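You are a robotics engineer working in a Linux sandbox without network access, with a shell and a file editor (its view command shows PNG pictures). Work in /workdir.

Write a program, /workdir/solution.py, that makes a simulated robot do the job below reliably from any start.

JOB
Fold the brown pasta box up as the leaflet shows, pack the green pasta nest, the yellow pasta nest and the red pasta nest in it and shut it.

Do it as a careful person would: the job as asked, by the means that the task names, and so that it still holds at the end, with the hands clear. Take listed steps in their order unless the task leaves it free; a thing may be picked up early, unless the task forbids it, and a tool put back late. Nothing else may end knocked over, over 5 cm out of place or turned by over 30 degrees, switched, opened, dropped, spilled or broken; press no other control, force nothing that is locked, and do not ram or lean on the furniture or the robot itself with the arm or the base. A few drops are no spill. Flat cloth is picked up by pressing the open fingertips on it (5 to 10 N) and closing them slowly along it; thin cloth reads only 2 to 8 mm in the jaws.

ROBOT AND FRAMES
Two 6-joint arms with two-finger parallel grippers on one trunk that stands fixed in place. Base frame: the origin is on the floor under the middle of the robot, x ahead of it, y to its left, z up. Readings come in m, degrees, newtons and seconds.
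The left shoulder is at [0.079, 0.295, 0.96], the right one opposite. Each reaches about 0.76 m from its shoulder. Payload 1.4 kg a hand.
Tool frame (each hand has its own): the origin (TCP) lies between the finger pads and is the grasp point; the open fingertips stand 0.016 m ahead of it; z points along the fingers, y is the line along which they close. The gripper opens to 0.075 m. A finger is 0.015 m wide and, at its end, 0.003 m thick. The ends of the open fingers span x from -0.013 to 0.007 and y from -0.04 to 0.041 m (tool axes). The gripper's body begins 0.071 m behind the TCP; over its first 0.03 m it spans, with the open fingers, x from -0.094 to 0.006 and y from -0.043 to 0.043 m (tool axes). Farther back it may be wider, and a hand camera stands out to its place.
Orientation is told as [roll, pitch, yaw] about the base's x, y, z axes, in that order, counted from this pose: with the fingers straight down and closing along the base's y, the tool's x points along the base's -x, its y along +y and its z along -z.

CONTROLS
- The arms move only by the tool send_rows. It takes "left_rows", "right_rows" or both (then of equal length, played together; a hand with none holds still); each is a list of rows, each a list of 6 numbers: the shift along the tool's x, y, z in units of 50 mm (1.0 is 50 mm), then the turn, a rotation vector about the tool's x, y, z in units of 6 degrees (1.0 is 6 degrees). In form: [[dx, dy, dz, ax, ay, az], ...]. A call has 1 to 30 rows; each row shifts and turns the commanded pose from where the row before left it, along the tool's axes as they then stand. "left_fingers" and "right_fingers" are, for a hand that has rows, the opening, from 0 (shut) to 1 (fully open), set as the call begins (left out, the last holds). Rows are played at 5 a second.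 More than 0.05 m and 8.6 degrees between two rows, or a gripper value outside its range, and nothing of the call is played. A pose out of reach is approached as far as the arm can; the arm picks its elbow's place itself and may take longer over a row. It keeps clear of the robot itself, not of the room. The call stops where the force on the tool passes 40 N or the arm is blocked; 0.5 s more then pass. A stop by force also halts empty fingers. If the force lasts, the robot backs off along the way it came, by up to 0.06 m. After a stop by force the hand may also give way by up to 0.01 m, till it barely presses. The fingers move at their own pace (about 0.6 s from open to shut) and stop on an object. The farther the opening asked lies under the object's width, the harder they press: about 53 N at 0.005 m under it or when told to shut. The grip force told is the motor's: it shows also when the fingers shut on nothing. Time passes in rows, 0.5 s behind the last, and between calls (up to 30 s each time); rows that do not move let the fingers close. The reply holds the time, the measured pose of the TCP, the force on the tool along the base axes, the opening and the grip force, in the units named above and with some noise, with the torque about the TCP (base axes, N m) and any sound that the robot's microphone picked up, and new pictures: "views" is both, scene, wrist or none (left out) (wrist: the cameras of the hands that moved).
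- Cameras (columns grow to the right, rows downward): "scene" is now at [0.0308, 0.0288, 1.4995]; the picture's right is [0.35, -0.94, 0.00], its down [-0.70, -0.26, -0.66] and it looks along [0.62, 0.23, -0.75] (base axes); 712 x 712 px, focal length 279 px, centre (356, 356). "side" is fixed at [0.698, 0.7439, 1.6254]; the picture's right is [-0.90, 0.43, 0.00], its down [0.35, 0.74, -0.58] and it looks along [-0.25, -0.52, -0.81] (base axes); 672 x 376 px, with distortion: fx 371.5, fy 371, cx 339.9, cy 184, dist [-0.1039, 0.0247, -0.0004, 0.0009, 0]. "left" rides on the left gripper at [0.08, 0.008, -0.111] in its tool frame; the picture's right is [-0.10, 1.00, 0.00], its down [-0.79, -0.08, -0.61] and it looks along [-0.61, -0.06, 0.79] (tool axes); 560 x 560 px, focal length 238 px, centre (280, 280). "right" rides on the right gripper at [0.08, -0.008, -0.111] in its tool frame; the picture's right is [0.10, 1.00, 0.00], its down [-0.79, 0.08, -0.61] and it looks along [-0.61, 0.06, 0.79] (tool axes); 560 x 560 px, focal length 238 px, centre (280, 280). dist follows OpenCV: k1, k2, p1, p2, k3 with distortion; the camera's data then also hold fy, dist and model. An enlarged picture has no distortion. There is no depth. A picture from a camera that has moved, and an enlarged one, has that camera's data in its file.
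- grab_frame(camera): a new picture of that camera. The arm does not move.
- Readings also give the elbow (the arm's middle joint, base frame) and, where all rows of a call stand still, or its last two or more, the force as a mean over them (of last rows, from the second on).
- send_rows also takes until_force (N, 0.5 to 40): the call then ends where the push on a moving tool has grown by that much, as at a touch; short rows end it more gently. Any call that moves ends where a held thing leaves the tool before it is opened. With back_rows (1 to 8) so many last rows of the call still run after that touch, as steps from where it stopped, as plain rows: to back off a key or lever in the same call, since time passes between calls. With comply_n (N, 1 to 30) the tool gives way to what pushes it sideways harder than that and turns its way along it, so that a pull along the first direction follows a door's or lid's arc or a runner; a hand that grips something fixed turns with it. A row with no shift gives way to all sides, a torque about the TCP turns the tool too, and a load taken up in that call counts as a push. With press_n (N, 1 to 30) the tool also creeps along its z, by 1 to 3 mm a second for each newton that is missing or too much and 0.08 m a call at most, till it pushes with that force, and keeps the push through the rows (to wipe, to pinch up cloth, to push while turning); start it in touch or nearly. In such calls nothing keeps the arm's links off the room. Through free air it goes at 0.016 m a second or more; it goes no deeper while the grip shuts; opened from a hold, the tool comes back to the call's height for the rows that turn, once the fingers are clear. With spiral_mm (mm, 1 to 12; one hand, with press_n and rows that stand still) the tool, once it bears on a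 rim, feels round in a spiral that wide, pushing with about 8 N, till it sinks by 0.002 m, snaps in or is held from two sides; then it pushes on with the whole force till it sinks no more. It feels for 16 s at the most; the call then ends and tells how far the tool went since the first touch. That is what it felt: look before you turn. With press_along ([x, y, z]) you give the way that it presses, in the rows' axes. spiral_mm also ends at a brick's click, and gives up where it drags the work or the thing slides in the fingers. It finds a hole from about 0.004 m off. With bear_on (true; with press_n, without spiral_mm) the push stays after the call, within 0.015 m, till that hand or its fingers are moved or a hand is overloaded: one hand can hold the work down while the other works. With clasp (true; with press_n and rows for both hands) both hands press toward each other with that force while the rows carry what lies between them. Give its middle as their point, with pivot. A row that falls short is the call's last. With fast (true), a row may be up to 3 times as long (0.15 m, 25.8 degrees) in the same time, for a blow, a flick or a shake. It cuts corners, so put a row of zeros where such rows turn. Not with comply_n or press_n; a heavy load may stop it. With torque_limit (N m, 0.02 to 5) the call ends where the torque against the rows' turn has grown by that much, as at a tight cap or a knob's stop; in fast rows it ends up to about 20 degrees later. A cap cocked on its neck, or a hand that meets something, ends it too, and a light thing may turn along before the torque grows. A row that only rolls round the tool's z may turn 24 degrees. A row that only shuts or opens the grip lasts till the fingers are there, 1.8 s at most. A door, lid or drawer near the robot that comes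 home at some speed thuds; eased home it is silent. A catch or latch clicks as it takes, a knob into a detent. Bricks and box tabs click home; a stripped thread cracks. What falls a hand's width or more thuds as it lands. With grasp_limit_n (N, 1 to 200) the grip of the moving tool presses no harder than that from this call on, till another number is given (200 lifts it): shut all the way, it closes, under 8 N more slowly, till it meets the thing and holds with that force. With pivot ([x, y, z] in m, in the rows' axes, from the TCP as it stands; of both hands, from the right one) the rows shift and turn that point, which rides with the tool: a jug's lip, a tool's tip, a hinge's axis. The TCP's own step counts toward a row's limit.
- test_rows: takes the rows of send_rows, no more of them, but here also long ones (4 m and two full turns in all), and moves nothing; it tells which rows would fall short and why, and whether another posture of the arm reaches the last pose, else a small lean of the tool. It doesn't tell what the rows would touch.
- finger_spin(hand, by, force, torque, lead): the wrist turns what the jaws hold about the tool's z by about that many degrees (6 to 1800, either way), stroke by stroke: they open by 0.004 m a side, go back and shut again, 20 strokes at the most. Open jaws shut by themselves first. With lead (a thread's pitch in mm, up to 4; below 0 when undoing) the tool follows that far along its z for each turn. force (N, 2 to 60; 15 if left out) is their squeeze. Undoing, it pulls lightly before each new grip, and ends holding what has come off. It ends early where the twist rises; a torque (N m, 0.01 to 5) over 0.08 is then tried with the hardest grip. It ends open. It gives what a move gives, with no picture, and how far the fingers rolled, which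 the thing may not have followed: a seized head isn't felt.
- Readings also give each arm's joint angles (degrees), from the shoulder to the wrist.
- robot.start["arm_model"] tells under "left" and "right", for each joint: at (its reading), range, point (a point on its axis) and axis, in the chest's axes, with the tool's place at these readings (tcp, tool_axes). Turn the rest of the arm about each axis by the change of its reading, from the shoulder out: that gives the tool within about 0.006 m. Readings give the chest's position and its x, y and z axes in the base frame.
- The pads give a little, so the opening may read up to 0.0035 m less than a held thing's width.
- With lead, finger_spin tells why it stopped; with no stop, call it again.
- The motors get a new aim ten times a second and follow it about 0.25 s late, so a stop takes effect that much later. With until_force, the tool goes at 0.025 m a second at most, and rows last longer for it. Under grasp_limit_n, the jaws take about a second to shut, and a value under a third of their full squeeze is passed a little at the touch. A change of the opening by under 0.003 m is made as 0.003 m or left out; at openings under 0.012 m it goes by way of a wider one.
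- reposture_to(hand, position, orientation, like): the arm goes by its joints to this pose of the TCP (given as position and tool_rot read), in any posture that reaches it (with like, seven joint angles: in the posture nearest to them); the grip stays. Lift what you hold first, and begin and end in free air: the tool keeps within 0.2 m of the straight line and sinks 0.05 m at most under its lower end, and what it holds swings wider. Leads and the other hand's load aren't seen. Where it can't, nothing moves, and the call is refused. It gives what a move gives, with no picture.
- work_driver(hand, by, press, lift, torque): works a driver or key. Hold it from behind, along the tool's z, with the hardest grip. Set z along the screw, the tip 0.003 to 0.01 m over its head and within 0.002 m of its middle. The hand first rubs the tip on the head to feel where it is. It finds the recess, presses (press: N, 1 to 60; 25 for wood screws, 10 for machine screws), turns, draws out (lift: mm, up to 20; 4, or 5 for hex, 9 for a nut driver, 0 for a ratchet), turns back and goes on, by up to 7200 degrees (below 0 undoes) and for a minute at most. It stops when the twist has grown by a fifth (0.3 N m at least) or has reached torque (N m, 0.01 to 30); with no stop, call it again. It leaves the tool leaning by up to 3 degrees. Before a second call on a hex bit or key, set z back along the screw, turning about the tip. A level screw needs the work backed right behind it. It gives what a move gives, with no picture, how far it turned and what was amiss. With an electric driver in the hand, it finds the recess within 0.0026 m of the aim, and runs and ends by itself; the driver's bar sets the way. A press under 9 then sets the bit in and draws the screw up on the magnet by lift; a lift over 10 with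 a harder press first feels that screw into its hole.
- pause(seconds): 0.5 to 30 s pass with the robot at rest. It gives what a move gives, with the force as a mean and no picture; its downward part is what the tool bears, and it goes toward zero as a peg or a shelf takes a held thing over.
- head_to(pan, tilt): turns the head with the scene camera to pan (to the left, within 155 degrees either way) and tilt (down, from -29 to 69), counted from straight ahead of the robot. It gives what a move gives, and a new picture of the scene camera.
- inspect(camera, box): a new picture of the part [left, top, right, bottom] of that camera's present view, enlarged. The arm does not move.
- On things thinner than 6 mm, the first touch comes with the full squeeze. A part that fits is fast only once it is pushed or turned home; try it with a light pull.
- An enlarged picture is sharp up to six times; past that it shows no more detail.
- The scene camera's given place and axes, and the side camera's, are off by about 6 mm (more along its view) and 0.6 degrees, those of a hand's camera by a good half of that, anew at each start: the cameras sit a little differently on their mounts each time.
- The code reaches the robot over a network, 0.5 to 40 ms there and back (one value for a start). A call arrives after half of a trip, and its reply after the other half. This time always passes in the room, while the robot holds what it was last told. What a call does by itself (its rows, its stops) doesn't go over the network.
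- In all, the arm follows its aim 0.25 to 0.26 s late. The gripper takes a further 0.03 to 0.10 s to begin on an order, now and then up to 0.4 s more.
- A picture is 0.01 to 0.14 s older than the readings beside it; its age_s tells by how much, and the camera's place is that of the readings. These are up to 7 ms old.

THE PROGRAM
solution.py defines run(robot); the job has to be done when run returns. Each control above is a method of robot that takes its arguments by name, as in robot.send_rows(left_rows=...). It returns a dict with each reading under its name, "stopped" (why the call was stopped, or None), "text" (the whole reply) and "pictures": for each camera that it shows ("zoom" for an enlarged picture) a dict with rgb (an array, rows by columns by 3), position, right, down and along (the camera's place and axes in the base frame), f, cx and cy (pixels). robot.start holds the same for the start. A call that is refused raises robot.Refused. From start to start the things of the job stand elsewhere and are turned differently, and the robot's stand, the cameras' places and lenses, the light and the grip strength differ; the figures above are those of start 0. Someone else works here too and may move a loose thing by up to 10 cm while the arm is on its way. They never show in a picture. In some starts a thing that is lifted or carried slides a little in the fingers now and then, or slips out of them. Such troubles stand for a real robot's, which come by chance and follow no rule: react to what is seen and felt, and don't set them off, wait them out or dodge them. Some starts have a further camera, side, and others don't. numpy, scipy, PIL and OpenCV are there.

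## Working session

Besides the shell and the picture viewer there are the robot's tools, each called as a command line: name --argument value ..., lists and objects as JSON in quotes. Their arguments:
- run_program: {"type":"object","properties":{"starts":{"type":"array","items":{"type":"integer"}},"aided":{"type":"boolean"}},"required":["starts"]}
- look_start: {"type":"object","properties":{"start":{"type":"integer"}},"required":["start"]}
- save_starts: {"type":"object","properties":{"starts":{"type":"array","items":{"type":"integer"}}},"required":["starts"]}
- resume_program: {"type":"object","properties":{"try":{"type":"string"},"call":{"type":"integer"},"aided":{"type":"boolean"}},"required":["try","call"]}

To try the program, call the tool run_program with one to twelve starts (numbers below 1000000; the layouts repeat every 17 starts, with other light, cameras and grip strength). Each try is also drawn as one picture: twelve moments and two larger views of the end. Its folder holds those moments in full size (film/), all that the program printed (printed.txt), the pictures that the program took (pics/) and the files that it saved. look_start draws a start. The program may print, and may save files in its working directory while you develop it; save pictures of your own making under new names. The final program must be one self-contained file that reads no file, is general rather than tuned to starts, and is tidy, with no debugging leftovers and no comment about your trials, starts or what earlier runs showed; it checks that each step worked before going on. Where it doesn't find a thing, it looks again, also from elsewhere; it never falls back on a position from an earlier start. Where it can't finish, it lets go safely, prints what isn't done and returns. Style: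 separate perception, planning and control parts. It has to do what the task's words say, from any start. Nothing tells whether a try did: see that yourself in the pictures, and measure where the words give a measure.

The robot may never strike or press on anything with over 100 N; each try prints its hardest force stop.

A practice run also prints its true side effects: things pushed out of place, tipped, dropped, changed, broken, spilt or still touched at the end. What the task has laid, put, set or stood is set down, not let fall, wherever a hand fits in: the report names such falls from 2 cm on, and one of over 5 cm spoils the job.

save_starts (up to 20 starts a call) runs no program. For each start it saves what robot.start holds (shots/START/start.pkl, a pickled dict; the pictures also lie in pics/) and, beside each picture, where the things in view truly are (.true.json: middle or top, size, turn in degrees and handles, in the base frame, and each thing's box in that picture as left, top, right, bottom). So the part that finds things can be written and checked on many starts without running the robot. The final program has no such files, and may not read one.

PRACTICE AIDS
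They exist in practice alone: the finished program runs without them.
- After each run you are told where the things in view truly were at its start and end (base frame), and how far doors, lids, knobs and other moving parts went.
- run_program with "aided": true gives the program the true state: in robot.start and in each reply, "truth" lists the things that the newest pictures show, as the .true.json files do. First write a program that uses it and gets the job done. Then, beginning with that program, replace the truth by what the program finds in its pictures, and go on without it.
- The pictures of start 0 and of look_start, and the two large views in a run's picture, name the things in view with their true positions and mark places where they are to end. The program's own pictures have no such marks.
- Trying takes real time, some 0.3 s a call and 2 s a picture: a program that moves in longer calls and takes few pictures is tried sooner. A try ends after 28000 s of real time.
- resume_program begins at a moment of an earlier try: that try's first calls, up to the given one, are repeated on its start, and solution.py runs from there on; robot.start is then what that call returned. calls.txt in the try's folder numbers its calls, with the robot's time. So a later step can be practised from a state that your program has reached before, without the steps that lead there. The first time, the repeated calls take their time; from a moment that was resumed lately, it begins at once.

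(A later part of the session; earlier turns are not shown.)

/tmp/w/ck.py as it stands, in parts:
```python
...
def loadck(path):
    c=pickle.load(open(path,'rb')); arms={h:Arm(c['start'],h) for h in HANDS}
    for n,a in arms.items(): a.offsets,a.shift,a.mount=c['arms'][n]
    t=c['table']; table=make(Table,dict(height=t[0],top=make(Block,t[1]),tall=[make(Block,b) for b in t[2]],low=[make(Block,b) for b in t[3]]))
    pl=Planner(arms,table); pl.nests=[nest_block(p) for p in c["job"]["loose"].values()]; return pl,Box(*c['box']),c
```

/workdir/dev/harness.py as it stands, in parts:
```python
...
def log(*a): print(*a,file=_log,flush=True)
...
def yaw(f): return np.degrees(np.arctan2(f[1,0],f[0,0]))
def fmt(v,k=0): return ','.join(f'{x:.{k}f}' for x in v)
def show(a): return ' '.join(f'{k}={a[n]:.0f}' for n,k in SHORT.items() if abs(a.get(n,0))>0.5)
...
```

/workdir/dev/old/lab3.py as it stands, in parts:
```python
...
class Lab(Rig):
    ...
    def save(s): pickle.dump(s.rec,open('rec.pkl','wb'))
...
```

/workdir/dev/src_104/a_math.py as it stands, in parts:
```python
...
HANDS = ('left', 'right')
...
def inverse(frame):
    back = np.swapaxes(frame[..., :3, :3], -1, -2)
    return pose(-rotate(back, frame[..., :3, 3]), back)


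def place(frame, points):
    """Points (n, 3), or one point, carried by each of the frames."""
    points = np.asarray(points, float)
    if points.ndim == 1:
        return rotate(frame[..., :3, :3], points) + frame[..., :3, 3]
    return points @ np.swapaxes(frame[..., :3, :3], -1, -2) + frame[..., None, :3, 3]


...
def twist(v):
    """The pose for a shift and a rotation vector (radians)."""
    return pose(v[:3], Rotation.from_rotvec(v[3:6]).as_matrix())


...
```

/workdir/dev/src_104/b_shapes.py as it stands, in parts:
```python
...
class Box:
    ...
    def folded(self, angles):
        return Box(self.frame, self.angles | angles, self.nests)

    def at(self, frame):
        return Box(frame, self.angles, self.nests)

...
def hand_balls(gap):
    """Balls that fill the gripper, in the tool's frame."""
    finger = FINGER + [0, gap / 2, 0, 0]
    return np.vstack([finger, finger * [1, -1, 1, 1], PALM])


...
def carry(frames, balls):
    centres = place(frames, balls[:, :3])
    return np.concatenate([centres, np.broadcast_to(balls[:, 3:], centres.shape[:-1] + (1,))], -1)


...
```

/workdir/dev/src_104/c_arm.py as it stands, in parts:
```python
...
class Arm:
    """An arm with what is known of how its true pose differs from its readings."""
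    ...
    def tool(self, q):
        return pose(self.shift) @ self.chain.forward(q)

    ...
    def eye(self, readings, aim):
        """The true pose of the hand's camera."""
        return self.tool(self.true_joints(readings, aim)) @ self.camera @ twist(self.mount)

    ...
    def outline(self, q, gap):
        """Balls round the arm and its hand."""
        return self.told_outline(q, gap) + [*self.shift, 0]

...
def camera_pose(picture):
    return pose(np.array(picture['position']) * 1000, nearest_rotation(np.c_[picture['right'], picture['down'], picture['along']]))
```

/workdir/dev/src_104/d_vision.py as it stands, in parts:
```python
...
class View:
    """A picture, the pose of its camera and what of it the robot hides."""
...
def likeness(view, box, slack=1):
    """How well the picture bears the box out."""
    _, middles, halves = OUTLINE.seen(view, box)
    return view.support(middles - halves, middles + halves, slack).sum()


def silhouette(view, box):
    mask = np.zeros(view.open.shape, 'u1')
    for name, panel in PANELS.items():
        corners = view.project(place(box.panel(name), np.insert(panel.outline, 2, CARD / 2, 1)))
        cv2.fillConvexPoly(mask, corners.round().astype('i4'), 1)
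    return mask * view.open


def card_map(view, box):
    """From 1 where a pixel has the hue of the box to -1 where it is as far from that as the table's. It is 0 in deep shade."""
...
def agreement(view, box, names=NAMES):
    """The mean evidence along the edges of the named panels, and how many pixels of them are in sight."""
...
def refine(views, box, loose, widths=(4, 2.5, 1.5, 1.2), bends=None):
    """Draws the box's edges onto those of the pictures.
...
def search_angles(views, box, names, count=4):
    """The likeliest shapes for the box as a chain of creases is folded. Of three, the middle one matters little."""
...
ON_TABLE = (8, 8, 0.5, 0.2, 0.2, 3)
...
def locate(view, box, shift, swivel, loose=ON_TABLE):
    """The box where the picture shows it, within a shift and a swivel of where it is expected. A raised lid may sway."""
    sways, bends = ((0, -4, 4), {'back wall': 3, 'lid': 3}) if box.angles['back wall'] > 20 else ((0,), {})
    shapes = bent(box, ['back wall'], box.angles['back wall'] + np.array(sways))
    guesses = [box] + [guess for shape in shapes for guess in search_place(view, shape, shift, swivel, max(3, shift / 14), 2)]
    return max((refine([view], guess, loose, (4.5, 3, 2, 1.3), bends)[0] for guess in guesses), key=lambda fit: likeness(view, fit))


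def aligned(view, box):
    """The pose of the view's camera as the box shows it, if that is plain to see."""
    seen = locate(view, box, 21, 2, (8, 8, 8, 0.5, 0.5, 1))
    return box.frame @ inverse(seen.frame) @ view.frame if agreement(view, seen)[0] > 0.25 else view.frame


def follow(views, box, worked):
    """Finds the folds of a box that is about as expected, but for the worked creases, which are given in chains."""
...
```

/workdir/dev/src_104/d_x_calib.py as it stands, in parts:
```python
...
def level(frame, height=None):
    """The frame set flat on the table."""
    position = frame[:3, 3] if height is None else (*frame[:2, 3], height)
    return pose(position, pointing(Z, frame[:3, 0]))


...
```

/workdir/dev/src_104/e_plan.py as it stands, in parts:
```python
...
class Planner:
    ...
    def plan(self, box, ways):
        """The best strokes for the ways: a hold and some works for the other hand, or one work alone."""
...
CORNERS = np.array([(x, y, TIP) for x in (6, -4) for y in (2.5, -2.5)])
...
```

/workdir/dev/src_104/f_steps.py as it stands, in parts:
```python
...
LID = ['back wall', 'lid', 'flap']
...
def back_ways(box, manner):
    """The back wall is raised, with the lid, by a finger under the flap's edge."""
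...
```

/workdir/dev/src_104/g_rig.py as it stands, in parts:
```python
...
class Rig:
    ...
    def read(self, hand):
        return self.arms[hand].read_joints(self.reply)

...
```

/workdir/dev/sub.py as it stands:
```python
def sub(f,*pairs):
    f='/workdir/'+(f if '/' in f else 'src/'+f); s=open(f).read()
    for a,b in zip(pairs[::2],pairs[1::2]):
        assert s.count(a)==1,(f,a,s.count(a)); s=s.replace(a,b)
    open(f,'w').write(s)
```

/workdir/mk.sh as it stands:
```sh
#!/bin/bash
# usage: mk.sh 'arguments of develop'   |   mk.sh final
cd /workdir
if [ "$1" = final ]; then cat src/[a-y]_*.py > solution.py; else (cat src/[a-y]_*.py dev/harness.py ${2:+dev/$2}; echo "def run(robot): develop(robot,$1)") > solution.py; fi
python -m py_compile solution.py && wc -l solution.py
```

run_program --starts '[145]' --aided true

```text
start 145: the program ran to its end; ended at 766 s after 360 calls; force stops 0; side effects: none; picture: runs/105_start145/film.png
truly, at the start (base frame, m): brown pasta box middle [0.392, 0.069, 0.751], turned 45.0 degrees; green pasta nest middle [0.655, -0.325, 0.771], turned 47.0 degrees; brown pasta box inside top [0.391, 0.07, 0.753], turned 45.0 degrees; yellow pasta nest middle [0.589, -0.263, 0.771], turned 97.0 degrees; red pasta nest middle [0.524, -0.202, 0.771], turned 147.0 degrees; brown pasta box left back ear middle [0.24, 0.058, 0.751], turned to 0.0 degrees (shut 90.0, open 0.0); brown pasta box left side middle [0.31, -0.013, 0.751], turned to 0.0 degrees (shut 90.0, open 0.0); brown pasta box back wall middle [0.321, 0.14, 0.751], turned to -0.0 degrees (shut 90.0, open 0.0); brown pasta box left lid wing middle [0.177, 0.135, 0.751], turned to 0.0 degrees (shut 90.0, open 0.0); brown pasta box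 lid middle [0.253, 0.208, 0.751], turned to 0.0 degrees (shut 90.0, open 0.0); brown pasta box left front ear middle [0.383, -0.085, 0.751], turned to -0.0 degrees (shut 90.0, open 0.0); brown pasta box front wall middle [0.464, -0.002, 0.751], turned to -0.0 degrees (shut 90.0, open 0.0); brown pasta box right back ear middle [0.403, 0.221, 0.751], turned to 0.0 degrees (shut 90.0, open 0.0); brown pasta box lid flap middle [0.189, 0.272, 0.751], turned to 0.0 degrees (shut 90.0, open 0.0); brown pasta box right side middle [0.474, 0.151, 0.751], turned to 0.0 degrees (shut 90.0, open 0.0); brown pasta box right lid wing middle [0.326, 0.284, 0.751], turned to 0.0 degrees (shut 90.0, open 0.0)
truly, at the end (base frame, m): brown pasta box middle [0.401, 0.069, 0.751], turned 17.0 degrees; green pasta nest middle [0.655, -0.325, 0.771], turned 47.0 degrees; brown pasta box inside top [0.401, 0.071, 0.753], turned 17.0 degrees; yellow pasta nest middle [0.589, -0.263, 0.771], turned 97.0 degrees; red pasta nest middle [0.524, -0.202, 0.771], turned 147.0 degrees; brown pasta box lid flap middle [0.317, 0.34, 0.779], turned to 25.2 degrees (shut 90.0, open 0.0); box leaflet middle [0.505, 0.453, 0.883], turned -38.0 degrees; brown pasta box lid middle [0.343, 0.256, 0.762], turned to 2.8 degrees (shut 90.0, open 0.0); brown pasta box right lid wing middle [0.443, 0.29, 0.762], turned to 0.1 degrees (shut 90.0, open 0.0); brown pasta box left lid wing middle [0.242, 0.228, 0.762], turned to 0.1 degrees (shut 90.0, open 0.0); brown pasta box back wall middle [0.371, 0.165, 0.753], turned to 3.2 degrees (shut 90.0, open 0.0); brown pasta box right back ear middle [0.442, 0.157, 0.776], turned to 93.4 degrees (shut 90.0, open 0.0); brown pasta box left back ear middle [0.318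, 0.118, 0.776], turned to 94.8 degrees (shut 90.0, open 0.0); pasta board middle [0.589, -0.263, 0.754], turned 47.0 degrees; brown pasta box right side middle [0.489, 0.096, 0.776], turned to 88.9 degrees (shut 90.0, open 0.0); brown pasta box left side middle [0.314, 0.042, 0.776], turned to 89.1 degrees (shut 90.0, open 0.0)
truly, parts that move: brown pasta box left back ear turns from 90 (shut) to 0 (open) degrees: 0 at the start, -4 to 161 on the way, 94.8 at the end; brown pasta box left side turns from 90 (shut) to 0 (open) degrees: 0 at the start, 0 to 136.5 on the way, 89.1 at the end; brown pasta box back wall turns from 90 (shut) to 0 (open) degrees: -0 at the start, -0.1 to 90.7 on the way, 3.2 at the end; brown pasta box left lid wing turns from 90 (shut) to 0 (open) degrees: 0 at the start, 0 to 0.1 on the way, 0.1 at the end; brown pasta box lid turns from 90 (shut) to 0 (open) degrees: 0 at the start, 0 to 23 on the way, 2.8 at the end; brown pasta box left front ear turns from 90 (shut) to 0 (open) degrees: -0 at the start, -4 to 137.6 on the way, 89.6 at the end; brown pasta box front wall turns from 90 (shut) to 0 (open) degrees: -0 at the start, -2.5 to 93.4 on the way, 89.4 at the end; brown pasta box right back ear turns from 90 (shut) to 0 (open) degrees: 0 at the start, -5.4 to 158.7 on the way, 93.4 at the end
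```

```bash
cd /workdir; sed -n '/== 8/,$p' runs/105_start145/log.txt | cut -c1-220; ls runs/105_start145/ck | sort -n | tail -8 | tr '\n' ' '; diff <(cut -d' ' -f1,2,4 runs/104_start145/calls.txt) <(cut -d' ' -f1,2,4 runs/105_start145/calls.txt) | head -8
```

```text
== 8 the back wall t=641 mem=444
  PLAN hold:r0.4 z(13,47,-87)x(-10,3,-0) nudge:l0.0 z(-0,24,-97)x(-10,-0,-0)
    check 0.38/0.41
     . 305 r -3,178,1 F-0,-1,-20 R23 || 
     nudge
     . 307 l 2,316,-2 F-1,1,-5 R7 || 
     . 308 l 2,309,-2 F-1,-9,-3 R8 || 
     . 309 l 2,311,-2 F-1,-15,-5 R11 | r -2,177,1 F1,11,-20 R28 || 
     . 310 l 6,273,22 F1,-2,7 R3 | r -2,178,2 F-0,7,-20 R25 || P=5
     . 311 l -2,306,28 F1,-0,6 R1 | r -3,178,1 F0,-1,-20 R23 || 
     nudge
     . 313 l 4,316,-2 F-1,1,-7 R11 || 
     . 314 l 3,311,-2 F-1,-9,-2 R9 || 
     . 315 l 3,312,-2 F-1,-16,-5 R14 | r -2,178,1 F-0,10,-20 R26 || 
     . 316 l 3,294,27 F-1,-11,1 R8 | r -2,179,2 F1,8,-20 R25 || P=55
     . 317 l -0,308,30 F0,0,1 R2 | r -3,178,1 F-0,-1,-21 R22 || P=24
     . 318 r 0,177,12 F0,0,-2 R8 || 
  LOOK #322 t=679 q=0.42 l2/0.41 r9/0.38 @375,62,16 err -1.1,-0.2,-0.4 [] cpu 2: L=89 R=89 lf=89 rf=89 lb=95 rb=93 F=90 T=79 I=99 P=24 stale lf rf F T I
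  PLAN lug:l0.0 z(0,-0,-100)x(-0,10,0) 415,62 16
     lug
    check 0.37/0.42
     . 325 l -94,-1,-1 F1,1,-2 R1 g44 || 
     . 326 l -92,-1,-2 F0,0,-0 R5 g3 || @375,63,16
     . 327 l -93,-1,-1 F-0,1,-2 R5 g2 || @411,64,16
     . 328 l -92,-1,-2 F-0,1,-1 R4 g44 || 
     . 329 l -95,-0,38 F-0,0,1 R3 g44 || 
  LOOK #333 t=698 q=0.42 l2/0.41 r9/0.38 @410,64,17 err -0.5,0.1,0.4 [lb=-3] cpu 2: L=90 R=89 lf=89 rf=89 lb=95 rb=93 F=90 T=79 I=99 P=24 stale L lf rf F T I
  PLAN hold:r0.7 z(14,46,-87)x(-9,-4,-3) push:l1.1 z(59,-40,-70)x(-8,-3,-5)
    check 0.40/0.42
     . 336 r 2,-27,0 F-1,0,-16 R20 || F=89 T=84 I=96
     push
     . 338 l 18,312,0 F7,-7,-22 R35 || I=95
     . 340 l 25,308,7 F6,-5,-11 R2 | r 2,-28,0 F-1,-0,-16 R19 || 
     . 342 l 28,-3,197 F0,-1,-2 R5 | r 2,-26,-1 F-1,-1,-15 R21 || B=91 D=23 P=29
     . 343 l 28,263,124 F-0,0,1 R2 | r 2,-25,-0 F-1,-1,-15 R18 || B=38 P=25
     . 344 r 0,-25,11 F-0,-2,2 R4 || D=7
  LOOK #348 t=738 q=0.39 l6/0.24 r9/0.35 @410,64,17 err -0.7,0.7,0.2 [lb=-4] cpu 3: L=89 R=89 lf=89 rf=89 lb=95 rb=93 F=89 T=81 I=98 B=38 D=7 P=25 stale lf rf F T I
  PLAN hold:r0.1 z(21,20,-96)x(-10,1,-2) lay:l0.0 z(-6,-6,-100)x(-7,7,-0)
    check 0.32/0.39
     . 351 r -1,-27,-0 F0,0,-16 R20 || 
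     lay
     . 353 l 0,167,3 F-0,1,-6 R2 || D=2
     . 355 l -4,162,43 F0,0,3 R2 || B=3 D=3
     . 356 r -1,-27,10 F0,-1,2 R2 || 
  LOOK #360 t=764 q=0.41 l2/0.39 r9/0.36 @410,64,17 err -0.3,0.1,0.2 [lb=-5] cpu 2: L=89 R=89 lf=89 rf=89 lb=95 rb=93 F=90 T=81 I=98 B=3 D=3 P=25 stale lf rf F T I
DONE t=764 cpu=117 mem=444
249.pkl 260.pkl 271.pkl 302.pkl 322.pkl 333.pkl 348.pkl 360.pkl 3,18c3,18
< 3 7.9 inspect
< 4 15.0 send_rows
< 5 15.1 grab_frame
< 6 16.6 send_rows
< 7 16.7 grab_frame
< 8 18.7 send_rows
< 9 18.7 grab_frame
```

```bash
cd /workdir && cat src/d_y_eyes.py; sed -n '/^def locate/,/^def [a-z_]*nest/p' src/d_vision.py | head -120
```

```text
# ======================================================================================
# Perception: where to look
# ======================================================================================

HEAD_POSES = [(3, 56), (40, 56), (-35, 56), (3, 35)]
CREASES = [('front wall', 'wall top', 'inner wall'), ('back wall', 'lid'), *((name,) for name in NAMES[6:])]


class Eyes:
    """Takes the pictures, with the cameras' true poses as far as they are known."""

    def __init__(self, rig):
        self.rig, self.error, self.picture = rig, np.zeros(6), None
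        self.skews = {hand: np.eye(4) for hand in HANDS}

    def _from_head(self, picture):
        return View(picture, camera_pose(picture) @ twist(self.error), np.vstack([self.rig.outline(hand) for hand in HANDS]))

    def turn(self, pan, tilt):
        self.rig.reply = self.rig.robot.head_to(pan=pan, tilt=tilt)
        self.picture = self.rig.reply['pictures']['scene']

    def whole(self):
        """What the head saw when it was last turned."""
        return self._from_head(self.picture)

    def _enlarged(self, camera, whole, points, margin):
        pixels = whole.project(np.vstack([points + margin * way for way in (X, Y, -X, -Y)]))
        size = np.array(whole.open.shape[::-1])
        half = np.clip(np.ptp(pixels, axis=0).max() / 2, size.min() / 12, size.min() / 2)
        middle = np.clip((pixels.min(0) + pixels.max(0)) / 2, half, size - half)
        part = np.r_[middle - half, middle + half].round().astype(int).tolist()
        return self.rig.robot.inspect(camera=camera, box=part)['pictures']['zoom']

    def zoom(self, points, margin):
        """A new picture from the head, enlarged to the points and a margin round them."""
        return self._from_head(self._enlarged('scene', self.whole(), points, margin))

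    def _from_hand(self, hand, picture):
        rig = self.rig
        fingers = carry(rig.tool(hand), hand_balls(rig.gap(hand))[:-6])
        return View(picture, rig.arms[hand].eye(rig.read(hand), rig.aims[hand]), fingers)

    def from_hand(self, hand):
        return self._from_hand(hand, self.rig.robot.grab_frame(camera=hand)['pictures'][hand])

    def watch(self, hand, box):
        """An enlarged picture of the box from a hand that stands afar, where its camera's pose is off by about the same each time."""
        view = self._from_hand(hand, self._enlarged(hand, self._from_hand(hand, self.rig.robot.start['pictures'][hand]), box.rim(), 24))
        read, view.frame = view.frame, view.frame @ self.skews[hand]
        view.frame = aligned(view, box)
        self.skews[hand] = inverse(read) @ view.frame
        return view

    def sight_blank(self, box):
        """A close look at the flat blank, which lies about where the box does."""
        sighting = Sighting(self.zoom(box.rim(), 45))
        guesses = [box] + search_place(sighting.view, box, 24, 6, 3, 2)
        return sighting, sighting.fit(guesses, (20, 20, 12, 1.2, 1.2, 5), [(9, 6, 4, 2.5, 1.5, 1.2), (4, 2.5, 1.5, 1.2)])

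    def find_blank(self):
        """Looks for the flat blank on a table in front of the robot, and leaves the head turned toward it."""
        for height, (pan, tilt) in itertools.product((750, 700, 800), HEAD_POSES):
            self.turn(pan, tilt)
            view = self.whole()
            guesses = search_place(view, Box(pose(rotate(turn(Z, pan), (420, 50, height)))), 280, 180, 14)
            box = max((refine([view], guess, (20, 20, 6, 0.6, 0.6, 5))[0] for guess in guesses), key=lambda fit: likeness(view, fit))
            sighting, box = self.sight_blank(box)
            if sighting.quality > 0.2:
                return sighting, box.at(level(box.frame))
        raise Trouble('the blank is not to be seen')

    def find_box(self, box, worked, usual):
        """The box, and how well the head's picture agrees. If it agrees worse than usual, the search is made ever wider."""
        best, found = 0.13, None
        for shift, swivel, creases in ((24, 8, worked), (130, 35, CREASES), (260, 180, worked)):
            fit = locate(view := self.zoom(box.rim(), shift), box, shift, swivel)
            if shift > 24:
                fit = locate(view := self.zoom(fit.rim(), 24), fit, 9, 3)
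            fit = fit.at(level(fit.frame, box.frame[2, 3]))
            fit = follow([view] + [self.watch(hand, fit) for hand in HANDS], fit, creases)
            fit = refine([view], fit, ON_TABLE, (2, 1.3))[0]
            if (quality := agreement(view, fit)[0]) > 1.15 * best:
                best, found = quality, fit.at(level(fit.frame, box.frame[2, 3]))
            if found and best > 0.7 * usual:
                break
        if found is None:
            raise Trouble('the box is not to be seen')
        return found, best

    def find_lid(self, hand, box):
        """The box as a hand sees it from close by, where its lid may be some degrees off."""
        view = self.from_hand(hand)
        guesses = bent(box, ['lid'], box.angles['lid'] + np.arange(-6, 10, 3))
        fits = [refine([view], guess, (3, 3, 3, 0.5, 0.5, 1), (7, 4, 2.5, 1.5), {'lid': 4, 'flap': 3})[0] for guess in guesses]
        seen = max(fits, key=lambda fit: likeness(view, fit))
        return seen if agreement(view, seen, family('lid'))[0] > 0.15 else box

    def find_nests(self, table, box, hints):
        """The feet of the nests by colour, looked for round the hints and then all over the table."""
        tiles = [np.array([ahead, aside, table.height]) for ahead in (350, 650) for aside in (-50, 250, -350)]
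        found = {}
        for centre, reach in hints + [(tile, 200) for tile in tiles]:
            view = self.zoom(centre[None], reach)
            found = nests_in(view, table, box, centre, reach) | found
            if len(found) == len(NEST_HUES):
                break
        return found
def locate(view, box, shift, swivel, loose=ON_TABLE):
    """The box where the picture shows it, within a shift and a swivel of where it is expected. A raised lid may sway."""
    sways, bends = ((0, -4, 4), {'back wall': 3, 'lid': 3}) if box.angles['back wall'] > 20 else ((0,), {})
    shapes = bent(box, ['back wall'], box.angles['back wall'] + np.array(sways))
    guesses = [box] + [guess for shape in shapes for guess in search_place(view, shape, shift, swivel, max(3, shift / 14), 2)]
    return max((refine([view], guess, loose, (4.5, 3, 2, 1.3), bends)[0] for guess in guesses), key=lambda fit: likeness(view, fit))


def aligned(view, box):
    """The pose of the view's camera as the box shows it, if that is plain to see."""
    seen = locate(view, box, 21, 2, (8, 8, 8, 0.5, 0.5, 1))
    return box.frame @ inverse(seen.frame) @ view.frame if agreement(view, seen)[0] > 0.25 else view.frame


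def follow(views, box, worked):
    """Finds the folds of a box that is about as expected, but for the worked creases, which are given in chains."""
    def fitted(guess, bends):
        return refine(views, guess, PINNED, (3, 2, 1.3), bends)[0]

    def merit(fit):
        surprise = sum(abs(fit.angles[name] - box.angles[name]) for name in NAMES)
        return sum(likeness(view, fit) + (card * silhouette(view, fit)).sum() / 30 for view, card in zip(views, cards)) - surprise

    cards = [card_map(view, box) for view in views]
    for names in worked:
        box = max((fitted(guess, dict.fromkeys(names, 4)) for guess in [box] + search_angles(views, box, names)), key=merit)
    return fitted(box, {name: 2.5 for name in NAMES if box.angles[name] != 0})
```

```bash
cd /workdir && sed -n '/^class View/,/^def /p' src/d_vision.py | head -50; cat dev/ck.py; cat runs/104_start145/pics/398_zoom.json; sed -n '/^def tracing/,/^def /p' src/e_plan.py
```

```text
class View:
    """A picture, the pose of its camera and what of it the robot hides."""

    def __init__(self, picture, frame, balls):
        self.rgb, self.frame = picture['rgb'], frame
        self.f, self.centre = picture['f'], np.array([picture['cx'], picture['cy']]) - 0.5
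        self.open = np.zeros(self.rgb.shape[:2], 'u1')
        self.open[4:-4, 4:-4] = 1
        depths = (balls[:, :3] - frame[:3, 3]) @ frame[:3, 2]
        for ball, depth in zip(balls[depths > 2 * balls[:, 3]], depths[depths > 2 * balls[:, 3]]):
            radius = self.f * ball[3] * np.linalg.norm(ball[:3] - frame[:3, 3]) / depth ** 2
            cv2.circle(self.open, self.project(ball[:3]).round().astype(int).tolist(), int(radius) + 5, 0, -1)

    @property
    @functools.lru_cache(3)
    def edges(self):
        return edge_maps(self.rgb)

    def project(self, points):
        local = (points - self.frame[:3, 3]) @ self.frame[:3, :3]
        return self.f * local[..., :2] / np.maximum(local[..., 2:], 1) + self.centre

    def rates(self, points):
        """How the points' pixels move as the points move: (n, 2, 3)."""
        local = (points - self.frame[:3, 3]) @ self.frame[:3, :3]
        depth = np.maximum(local[:, 2], 1)[:, None, None]
        return self.f / depth * (self.frame[:3, :2].T - local[:, :2, None] / depth * self.frame[:3, 2])

    def cells(self, pixels):
        """Row and column of each pixel, those outside the picture at its border."""
        return tuple(np.clip(pixels[..., i] + 0.5, 0, self.open.shape[1 - i] - 1).astype(int) for i in (1, 0))

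    def shows(self, points):
        return (self.open[self.cells(self.project(points))] > 0) & ~PLATFORM.hides(self.frame[:3, 3], points)

    @functools.lru_cache(6)
    def evidence(self, slack):
        """For each direction and pixel, what speaks for (above 0) or against an edge within slack pixels."""
        spread = [cv2.GaussianBlur(cv2.dilate(edges, disc(slack)), (0, 0), 0.3 + slack / 2) for edges in self.edges]
        usual = 0.7 * sum(spread) / WAYS + 0.15
        return np.array([((each - usual) * self.open).astype('f2') for each in spread])

    def support(self, starts, ends, slack):
        """The evidence for short pieces of edge, by their length in pixels."""
        starts, ends = self.project(starts), self.project(ends)
        runs = ends - starts
        lengths = np.minimum(np.hypot(runs[..., 0], runs[..., 1]), 12)
        return self.evidence(slack)[(way_of(runs), *self.cells((starts + ends) / 2))] * lengths


import os,glob,pickle,sys
os.chdir('/tmp/w')
for f in sorted(glob.glob('/workdir/src/[a-y]_*.py'))+['/workdir/dev/harness.py']: exec(compile(open(f).read(),f,'exec'))
def V(*a): return np.array(a,float)
def loadck(path):
    c=pickle.load(open(path,'rb')); arms={h:Arm(c['start'],h) for h in HANDS}
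    for n,a in arms.items(): a.offsets,a.shift,a.mount=c['arms'][n]
    t=c['table']; table=make(Table,dict(height=t[0],top=make(Block,t[1]),tall=[make(Block,b) for b in t[2]],low=[make(Block,b) for b in t[3]]))
    pl=Planner(arms,table); pl.nests=[nest_block(p) for p in c["job"]["loose"].values()]; return pl,Box(*c['box']),c
{"position": [0.2301, 0.4787, 1.0947], "right": [0.7999, 0.5557, 0.2266], "down": [-0.08, -0.2755, 0.9579], "along": [0.5947, -0.7844, -0.176], "f": 303.4, "cx": 356.4, "cy": 356.4, "age_s": 0.047}def tracing(boxes, path, leans, forces, way, touched, alongs=(0,), extras=None, spins=(-90, -70, 70, 90), floor=2):
    """Ways for a fingertip to follow a path (y, z) in the box's frame, with the fingers leant toward way * y and above a floor."""
    frame, extras = boxes[0].frame, extras or {0: 0}
    ahead = frame[:3, 1] * way
    along, extra, tilt, spin = grid(alongs, list(extras), range(-36, 37, 12), spins)
    rotations = slanted(ahead, extra[:, None] + np.array(leans, float), tilt[:, None], spin[:, None])
    spots = foremost(rotations[:, len(path) // 2], ahead - 0.3 * Z)
    tips = place(frame, np.insert(np.array(path, float), 0, 0, 1)) + along[:, None, None] * frame[:3, 0]
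    tools = held_at(tips, rotations, spots[:, None])
    tools[..., 2, 3] += np.maximum(0, frame[2, 3] + floor - place(tools, CORNERS)[..., 2].min(-1))
    dislike = np.abs(along) / 100 + np.array([extras[value] for value in extra]) + (tilt / 50) ** 2 + 0.3 * cosd(spin)
    forces = np.insert(np.array(forces, float), 0, 0, 1) @ frame[:3, :3].T
    return Choices(tools, spots, forces, 0, dislike, boxes, touched, -ahead)


def carrying(box, start, ends):
```

```bash
mkdir -p /tmp/w && cd /workdir && cat > dev/refind.py <<'E'
exec(open('/workdir/dev/ck.py').read())
import json
from PIL import Image
run,ck=sys.argv[1:3]
pl,box,c=loadck(ck)
def pic(n):
    p=json.load(open(f'/workdir/runs/{run}/pics/{n:03d}_zoom.json')); p['rgb']=np.array(Image.open(f'/workdir/runs/{run}/pics/{n:03d}_zoom.png').convert('RGB')); return p
balls=np.vstack([pl.arms[h].outline(Arm.WATCH,0) for h in HANDS])
def look(n,box,worked):
    p=pic(n); view=View(p,camera_pose(p)@twist(c['eyes'][0]),balls)
    fit=locate(view,box,40,8); fit=fit.at(level(fit.frame,box.frame[2,3])); views=[view]; note=''
    for k,h in enumerate(HANDS,1):
        a=pl.arms[h]; v=View(pic(n+k),a.eye(Arm.WATCH,Arm.WATCH)@c['skews'][h]@ (inverse(np.eye(4))),carry(a.tool(Arm.WATCH),hand_balls(0)[:-6]))
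        v.frame=aligned(v,fit); v.frame=aligned(v,fit); views.append(v); note+=f' {agreement(v,fit)[0]:.2f}'
    fit=follow(views,fit,worked); fit=refine([view],fit,ON_TABLE,(2,1.3))[0]
    print(n,fmt(fit.frame[:3,3],1),round(yaw(fit.frame),1),show(fit.angles),f'q={agreement(view,fit)[0]:.2f}',note,flush=True)
    return fit.at(level(fit.frame,box.frame[2,3]))
worked=[tuple(LID[:2]),('flap',)]
box=look(397,box.folded({'flap':18}),[('flap',)])
for n in (410,422,436,449,462,472,486,500,512,523,536):
    box=look(n,box.folded({'back wall':40,'lid':6}) if n not in(422,472,523) else box,worked if n not in(422,472,523) else [])
    w=back_ways(box,'push'); p=pl.plan(box,functools.partial(back_ways,manner='push'))
    if p: print('    ',p[1].hand,round(p[1].cost,1),fmt(place(inverse(box.frame),p[1].points[0])),'height',round(place(p[1].tools[0],CORNERS)[:,2].min()-box.frame[2,3],1), fmt((box.frame[:3,:3].T@p[1].tools[0,:3,2])*100))
E
time python dev/refind.py 104_start145 /workdir/runs/105_start145/ck/333.pkl
```

```text
397 368.5,61.3,748.9 14.7 L=89 R=89 lf=89 rf=89 lb=91 rb=92 F=90 T=79 I=99 P=108 q=0.40  0.40 0.36
410 368.4,61.4,750.0 14.5 L=89 R=89 lf=89 rf=89 lb=91 rb=92 F=90 T=78 I=100 B=-1 D=2 P=108 q=0.41  0.02 -0.06
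     left 0.4 30,259,32 height 30.0 21,-49,-85
422 407.7,62.2,748.8 15.3 L=90 R=88 lf=89 rf=89 lb=91 rb=92 F=90 T=79 I=100 P=107 q=0.39  0.29 0.35
     left 0.1 0,260,32 height 29.5 21,-49,-85
436 407.6,62.6,749.6 15.3 L=90 R=89 lf=89 rf=89 lb=91 rb=92 F=90 T=78 I=100 B=-1 D=1 P=107 q=0.40  0.01 -0.06
     left 0.1 0,260,31 height 28.2 21,-49,-85
449 407.6,62.7,749.9 15.2 L=89 R=89 lf=88 rf=89 lb=91 rb=92 F=90 T=77 I=101 B=-2 D=2 P=107 q=0.40  0.02 -0.07
     left 0.1 0,260,30 height 27.9 21,-49,-85
462 408.1,63.1,749.0 15.3 L=89 R=89 lf=88 rf=89 lb=89 rb=92 F=90 T=77 I=101 B=-1 D=1 P=107 q=0.39  0.01 -0.05
     left 0.1 0,260,32 height 29.0 21,-49,-85
472 409.7,23.8,748.9 15.6 L=90 R=88 lf=89 rf=89 lb=91 rb=92 F=90 T=76 I=103 P=104 q=0.39  0.31 0.34
     left 0.0 0,261,32 height 29.8 -0,-50,-87
486 409.6,23.8,749.9 15.6 L=90 R=89 lf=89 rf=89 lb=91 rb=92 F=90 T=75 I=103 B=-1 D=1 P=104 q=0.39  0.02 -0.08
     left 0.0 0,261,32 height 29.5 -0,-50,-87
500 409.8,24.1,750.0 15.6 L=89 R=89 lf=89 rf=89 lb=91 rb=92 F=90 T=75 I=103 B=-1 D=2 P=104 q=0.39  -0.03 -0.06
     left 0.0 0,261,32 height 29.7 -0,-50,-87
512 409.6,24.2,750.4 15.6 L=90 R=89 lf=89 rf=89 lb=91 rb=92 F=90 T=74 I=104 B=-1 D=2 P=104 q=0.39  0.01 -0.06
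     left 0.0 0,261,32 height 30.0 -0,-50,-87
523 413.4,61.2,748.6 15.2 L=90 R=88 lf=89 rf=89 lb=91 rb=92 F=90 T=75 I=103 P=107 q=0.39  0.29 0.33
     left 0.1 0,260,32 height 29.3 21,-49,-85
536 413.3,61.5,749.4 15.1 L=90 R=89 lf=89 rf=89 lb=91 rb=92 F=90 T=75 I=103 B=-1 D=1 P=107 q=0.41  0.04 -0.06
     left 0.1 0,260,31 height 28.4 21,-49,-85
real	0m41.481s
user	0m40.971s
sys	0m0.553s
```

```bash
cd /workdir; sed -n '/^def search_angles/,/^def locate/p' src/d_vision.py; sed -n '/^def card_map/,/^def search/p' src/d_vision.py;  sed -n '/^def likeness/,/^def /p' src/d_vision.py; sed -n '/^def agreement/,/^def /p' src/d_vision.py; grep -n "flap" src/b_shapes.py
cat > /tmp/m1.py <<'E'
import sys; sys.argv=['','104_start145','/workdir/runs/105_start145/ck/333.pkl']
src=open('/workdir/dev/refind.py').read().split('worked=[tuple')[0]; exec(src)
n=397; p=pic(n); view=View(p,camera_pose(p)@twist(c['eyes'][0]),balls); box=box.folded({'flap':18})
fit=locate(view,box,50,8); fit=fit.at(level(fit.frame,box.frame[2,3])); views=[view]
for k,h in enumerate(HANDS,1):
    a=pl.arms[h]; v=View(pic(n+k),a.eye(Arm.WATCH,Arm.WATCH)@c['skews'][h],carry(a.tool(Arm.WATCH),hand_balls(0)[:-6]))
    v.frame=aligned(v,fit); v.frame=aligned(v,fit); views.append(v)
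cards=[card_map(v,fit) for v in views]
for P in (0,10,20,23,26,29,35,50,70,90,100,108,115):
    b=fit.folded({'flap':P}); print(P,[(round(likeness(v,b)),round((cd*silhouette(v,b)).sum()/30)) for v,cd in zip(views,cards)])
print([show(g.angles) for g in search_angles(views,fit,('flap',))])
ims=[np.hstack([cv2.resize(v.rgb,(500,500)) for v in views]),np.hstack([cv2.resize(np.repeat((np.clip(cd,-1,1)*127+128).astype('u1')[...,None],3,2),(500,500)) for cd in cards])]
Image.fromarray(np.vstack(ims)).save('/tmp/a.png')
E
python /tmp/m1.py
```

```text
def search_angles(views, box, names, count=4):
    """The likeliest shapes for the box as a chain of creases is folded. Of three, the middle one matters little."""
    if len(names) == 3:
        return [shape for middle in (30, 55, 80) for shape in search_angles(views, box.folded({names[1]: middle}), names[::2], 2)]
    flat, angles = box.folded(dict.fromkeys(names, 0)), np.arange(0, 105, 2.0)
    mine = np.flatnonzero(OUTLINE.carried[OUTLINE.panels, NAMES.index(names[0])])
    mine = np.random.default_rng(0).permutation(mine)[:200]
    middles, halves = (part[mine] for part in OUTLINE.placed(flat))
    ends = np.stack([middles - halves, middles + halves])
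    for name in reversed(names):
        frame, panel = flat.panel(name), PANELS[name]
        moves = swing(place(frame, panel.crease), rotate(frame[:3, :3], panel.axis), angles)
        moved = place(moves, ends.reshape(-1, 3)).reshape(-1, *ends.shape)
        ends = np.where(OUTLINE.carried[OUTLINE.panels[mine], NAMES.index(name), None], moved, ends)
    scores = sum(view.support(ends[..., 0, :, :], ends[..., 1, :, :], 2 * len(names)).sum(-1) for view in views)
    peaks = np.argwhere(scores == maximum_filter(scores, 7))
    return [box.folded(dict(zip(names, angles[peak]))) for peak in sorted(peaks, key=lambda peak: -scores[tuple(peak)])[:count]]


ON_TABLE = (8, 8, 0.5, 0.2, 0.2, 3)
PINNED = (0.3, 0.3, 0.3, 0.1, 0.1, 0.1)


def locate(view, box, shift, swivel, loose=ON_TABLE):
def card_map(view, box):
    """From 1 where a pixel has the hue of the box to -1 where it is as far from that as the table's. It is 0 in deep shade."""
    logs, mask = cv2.blur(np.log(view.rgb.astype('f4') + 12), (5, 5)), silhouette(view, box)
    hues, light = logs @ HUE, logs @ BRIGHTNESS
    around = (cv2.dilate(mask, np.ones((61, 61))) - mask) * view.open
    if not mask.any() or not around.any():
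        return 0 * hues
    card, table = np.median(hues[mask > 0]), np.median(hues[around > 0])
    lit = np.clip((light - np.median(light[mask > 0]) + 0.5) / 0.3, 0, 1)
    return np.clip(2 - 4 * np.abs(hues - card) / max(abs(table - card), 0.1), -1, 1) * lit


def agreement(view, box, names=NAMES):
    """The mean evidence along the edges of the named panels, and how many pixels of them are in sight."""
    panels, middles, halves = OUTLINE.seen(view, box)
    mine = np.isin(panels, [NAMES.index(name) for name in names])
    starts, ends = (middles - halves)[mine], (middles + halves)[mine]
    length = np.minimum(np.linalg.norm(view.project(ends) - view.project(starts), axis=1), 12).sum()
    return view.support(starts, ends, 1).sum() / (length + 20), length


def search_place(view, box, shift, swivel, step, count=3):
def likeness(view, box, slack=1):
    """How well the picture bears the box out."""
    _, middles, halves = OUTLINE.seen(view, box)
    return view.support(middles - halves, middles + halves, slack).sum()


def silhouette(view, box):
def agreement(view, box, names=NAMES):
    """The mean evidence along the edges of the named panels, and how many pixels of them are in sight."""
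    panels, middles, halves = OUTLINE.seen(view, box)
    mine = np.isin(panels, [NAMES.index(name) for name in names])
    starts, ends = (middles - halves)[mine], (middles + halves)[mine]
    length = np.minimum(np.linalg.norm(view.project(ends) - view.project(starts), axis=1), 12).sum()
    return view.support(starts, ends, 1).sum() / (length + 20), length


def search_place(view, box, shift, swivel, step, count=3):
76:        'flap': Panel('lid', (0, 267.7), (0, 1), [(-81.4, 267.7), (81.4, 267.7), (69.7, 308.5), (-69.7, 308.5)]),
0 [(1348, 4056), (637, 1537), (1011, 1779)]
10 [(1437, 4040), (637, 1537), (999, 1737)]
20 [(1599, 4034), (637, 1537), (1095, 1705)]
23 [(1608, 4033), (637, 1537), (1123, 1692)]
26 [(1618, 4034), (637, 1537), (1115, 1687)]
29 [(1607, 4036), (637, 1537), (1058, 1674)]
35 [(1522, 4043), (637, 1537), (1026, 1660)]
50 [(1243, 4074), (637, 1537), (997, 1634)]
70 [(1230, 4151), (637, 1537), (984, 1627)]
90 [(1237, 4231), (638, 1537), (987, 1646)]
100 [(1293, 4253), (629, 1537), (1013, 1665)]
108 [(1606, 4200), (633, 1537), (1137, 1687)]
115 [(1387, 4200), (625, 1537), (1084, 1708)]
['L=89 R=89 lf=89 rf=89 lb=91 rb=92 F=90 T=81 I=98 P=26', 'L=89 R=89 lf=89 rf=89 lb=91 rb=92 F=90 T=81 I=98 P=104', 'L=89 R=89 lf=89 rf=89 lb=91 rb=92 F=90 T=81 I=98 P=64']
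```

View /tmp/a.png

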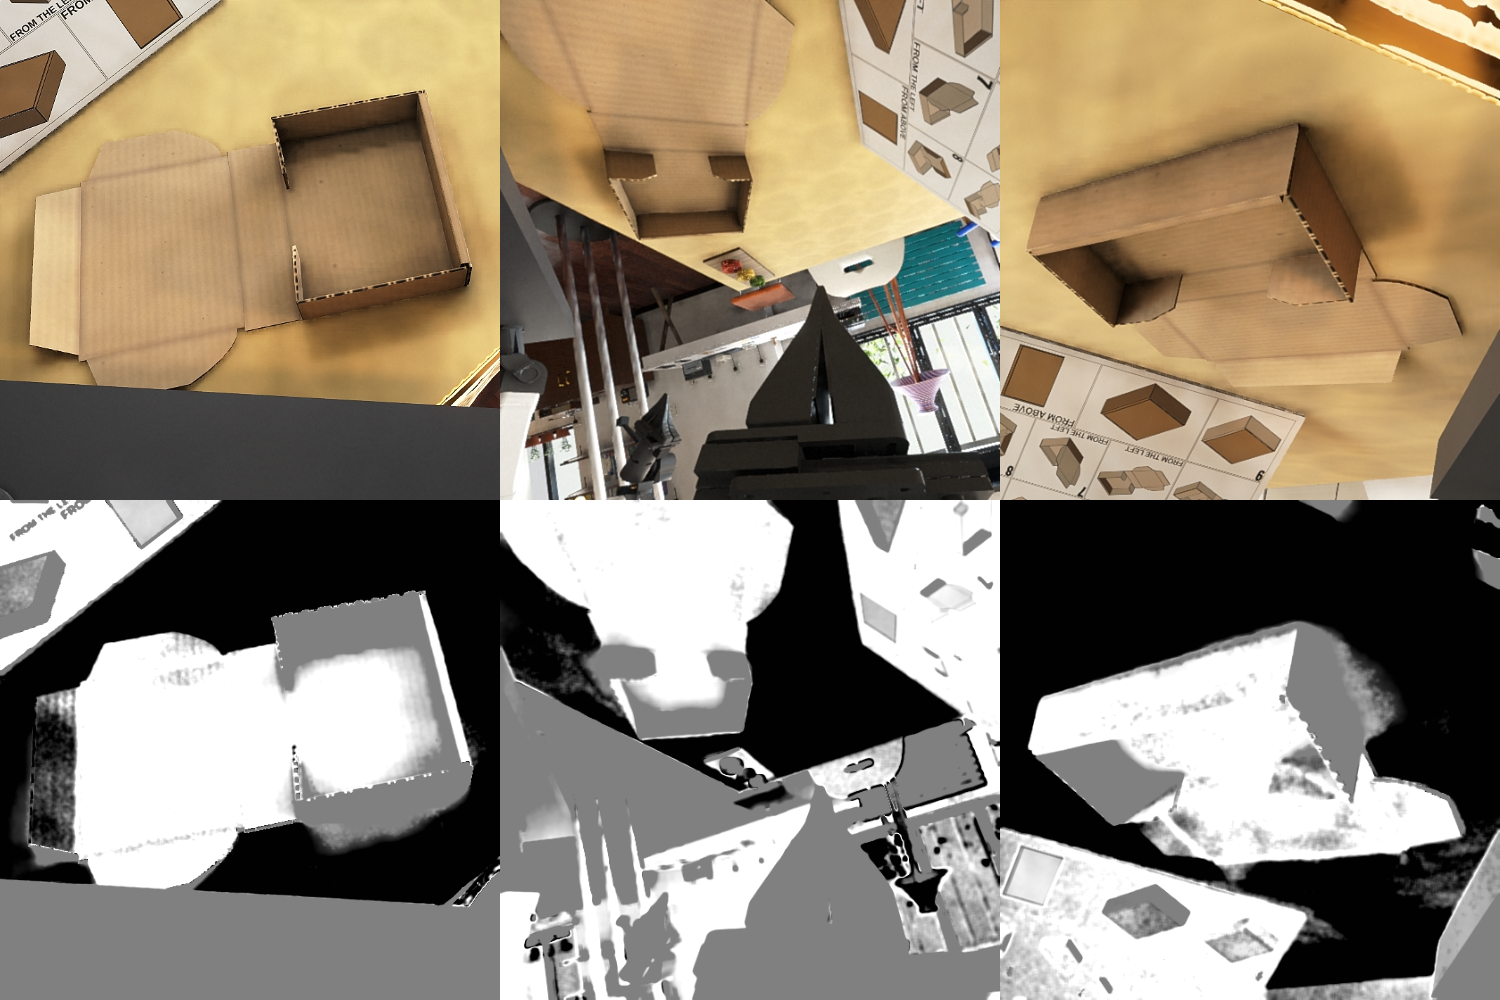

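```bash
cd /workdir && python - <<'E'
import re,glob,collections
mx=collections.defaultdict(list); n=0
for f in sorted(glob.glob('runs/0[6-9]*/log.txt')+glob.glob('runs/1*/log.txt')):
    run=f.split('/')[1]
    if int(run[:3])<66: continue
    step=''
    for l in open(f):
        if l.startswith('=='): step=l.split(' t=')[0][3:]
        m=re.search(r'LOOK #(\d+).*\[(.*)\] cpu \d+: (.*)',l)
        if not m: continue
        n+=1
        a={k:int(v) for k,v in re.findall(r'(\w+)=(-?\d+)',m.group(3))}
        bad={k:int(v) for k,v in re.findall(r'(\w+)=(-?\d+)',m.group(2))}
        if a.get('B',0)+a.get('D',0)<150:
            for k,v in a.items(): mx[k].append(v)
        big={k:(a.get(k,0),v) for k,v in bad.items() if abs(v)>13 and k not in('T','I') and int(run[:3])>=70}
        if big: print(run,m.group(1),step,big)
print(n,{k:sorted(v)[-3:] for k,v in mx.items()})
E
```

```text
085_start116 614 16 shutting the lid {'P': (85, -29)}
092_start122 460  {'L': (74, 15)}
100_start104 324 7 the front wall {'rf': (72, 19)}
100_start104 340 7 the front wall {'rf': (77, 14)}
100_start104 351 7 the front wall {'rf': (77, 14)}
100_start104 452 7 the front wall {'lf': (78, 18)}
100_start104 463 7 the front wall {'lf': (78, 14)}
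1522 {'L': [91, 91, 91], 'lb': [107, 107, 115], 'R': [91, 91, 91], 'rf': [92, 93, 93], 'rb': [99, 99, 99], 'lf': [94, 96, 96], 'T': [85, 86, 86], 'F': [91, 92, 95], 'I': [108, 108, 108], 'P': [82, 82, 85], 'B': [53, 57, 66], 'D': [52, 52, 53], 'lw': [100, 100, 100], 'rw': [97, 97, 97]}
```

```bash
cd /workdir && python - <<'E'
import re,glob
for f in sorted(glob.glob('runs/0[6-9]*/log.txt')+glob.glob('runs/1*/log.txt')):
    run=f.split('/')[1]
    if int(run[:3])<66: continue
    for l in open(f):
        m=re.search(r'LOOK #(\d+).*\[(.*)\] cpu \d+: (.*)',l)
        if not m: continue
        a={k:int(v) for k,v in re.findall(r'(\w+)=(-?\d+)',m.group(3))}
        if a.get('B',0)+a.get('D',0)<150 and a.get('P',0)>63: print(run,m.group(1),m.group(2),m.group(3)[-70:])
E
ls dev/*.py | tr '\n' ' '
```

```text
069_start32 640 rb=18 B=27 D=-26 P=15 90 F=68 T=85 I=97 B=53 D=53 P=85 lw=100 rw=89 stale L R lf rf lb F T I
069_start32 665 D=-11 P=3 lw=-4 92 T=81 I=98 B=66 D=52 P=82 lw=100 rw=86 stale L R lf rf lb rb F T I B
069_start32 673 D=17 P=-5 lw=4 90 T=78 I=98 B=57 D=52 P=82 lw=100 rw=86 stale L R lf rf lb rb F T I B
069_start32 684 lb=9 rb=90 F=90 T=80 I=97 B=51 D=52 P=82 lw=100 rw=86 stale L R lf rf F T I
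069_start32 717 lb=7 B=21 D=-23 P=24 lw=-8 rb=89 F=72 T=82 I=91 B=52 D=50 P=77 lw=100 rw=85 stale L R lf rf F T I
dev/ck.py dev/dry.py dev/ends.py dev/grid.py dev/harness.py dev/lab2.py dev/looks.py dev/looks_sheet.py dev/margin.py dev/mc.py dev/miss.py dev/refind.py dev/sub.py dev/x1.py dev/x116.py dev/x2.py dev/x20.py dev/x21.py dev/x3.py dev/x4.py dev/x83.py dev/x83b.py dev/x84.py dev/xb.py dev/xq.py dev/xr.py dev/xr2.py dev/xr3.py dev/xr4.py dev/xs.py dev/xw.py 
```

```bash
cd /workdir && python - <<'E'
exec(open('/workdir/dev/sub.py').read())
sub('d_vision.py','''    """The likeliest shapes for the box as a chain of creases is folded. Of three, the middle one matters little."""
''','''    """The likeliest shapes for the box as a chain of creases is folded. Of three, the middle one matters little.

    The flap never stays upright by itself. Seen edge on, it could not be told from its crease.
    """
''','''np.arange(0, 105, 2.0)''','''np.arange(0, 75 if 'flap' in names else 105, 2.0)''')
E
git diff --no-index dev/src_104/d_vision.py src/d_vision.py | cat; python dev/refind.py 104_start145 /workdir/runs/105_start145/ck/333.pkl
```

```text
397 368.5,61.1,749.0 14.7 L=89 R=89 lf=89 rf=89 lb=91 rb=92 F=90 T=80 I=98 P=25 q=0.42  0.40 0.36
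410 368.4,61.6,750.0 14.6 L=89 R=89 lf=89 rf=89 lb=91 rb=92 F=90 T=79 I=99 B=-1 D=1 P=-9 q=0.40  -0.00 -0.05
422 407.8,62.4,748.8 15.4 L=90 R=89 lf=89 rf=89 lb=91 rb=92 F=90 T=78 I=100 P=-14 q=0.39  0.39 0.35
     left 1.1 0,302,5 height 2.0 41,-46,-79
436 407.7,62.6,749.5 15.3 L=90 R=89 lf=89 rf=89 lb=91 rb=92 F=90 T=78 I=100 B=-1 D=1 P=-6 q=0.41  0.02 -0.06
     left 1.3 0,304,5 height 2.0 41,-46,-79
449 407.7,62.7,749.8 15.3 L=89 R=89 lf=88 rf=89 lb=91 rb=92 F=90 T=77 I=101 B=-2 D=2 P=-9 q=0.41  -0.00 -0.08
     left 1.3 0,303,5 height 2.0 41,-46,-79
462 408.2,63.2,749.0 15.3 L=89 R=89 lf=89 rf=89 lb=89 rb=92 F=90 T=77 I=102 B=-1 D=2 P=-7 q=0.40  0.01 -0.05
     left 1.3 0,304,5 height 2.0 41,-46,-79
472 409.8,23.9,748.7 15.7 L=90 R=88 lf=89 rf=89 lb=91 rb=92 F=89 T=76 I=102 P=-5 q=0.39  0.39 0.34
     left 0.2 0,304,4 height 2.0 21,-49,-85
486 409.7,23.7,749.1 15.8 L=90 R=89 lf=89 rf=89 lb=91 rb=92 F=90 T=76 I=102 B=3 D=-3 P=-11 q=0.40  0.17 -0.09
     left 0.2 0,303,4 height 2.0 21,-49,-85
500 409.8,24.1,749.9 15.7 L=89 R=89 lf=89 rf=89 lb=91 rb=92 F=90 T=76 I=102 B=-1 D=1 P=-12 q=0.40  -0.02 -0.07
     left 0.2 0,303,4 height 2.0 21,-49,-85
512 409.7,24.3,750.2 15.6 L=90 R=89 lf=89 rf=89 lb=91 rb=92 F=90 T=75 I=103 B=-2 D=2 P=-14 q=0.40  -0.00 -0.06
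     left 0.2 0,303,4 height 2.0 21,-49,-85
523 413.5,61.3,748.6 15.2 L=90 R=89 lf=89 rf=89 lb=91 rb=92 F=89 T=76 I=103 P=-15 q=0.39  0.39 0.36
     left 1.0 0,302,4 height 2.0 41,-46,-79
536 413.4,61.3,748.5 15.3 L=90 R=88 lf=88 rf=89 lb=91 rb=92 F=90 T=76 I=102 B=3 D=-3 P=-16 q=0.40  0.23 -0.07
     left 1.0 0,302,4 height 2.0 41,-46,-79bash: git: command not found
```

```bash
cd /workdir && ./mk.sh final && cp -r src dev/src_106 && md5sum solution.py && awk 'length>140' solution.py | wc -l
```

```text
2536 solution.py
d41a2817038efa032af02850a58d3098  solution.py
0
```

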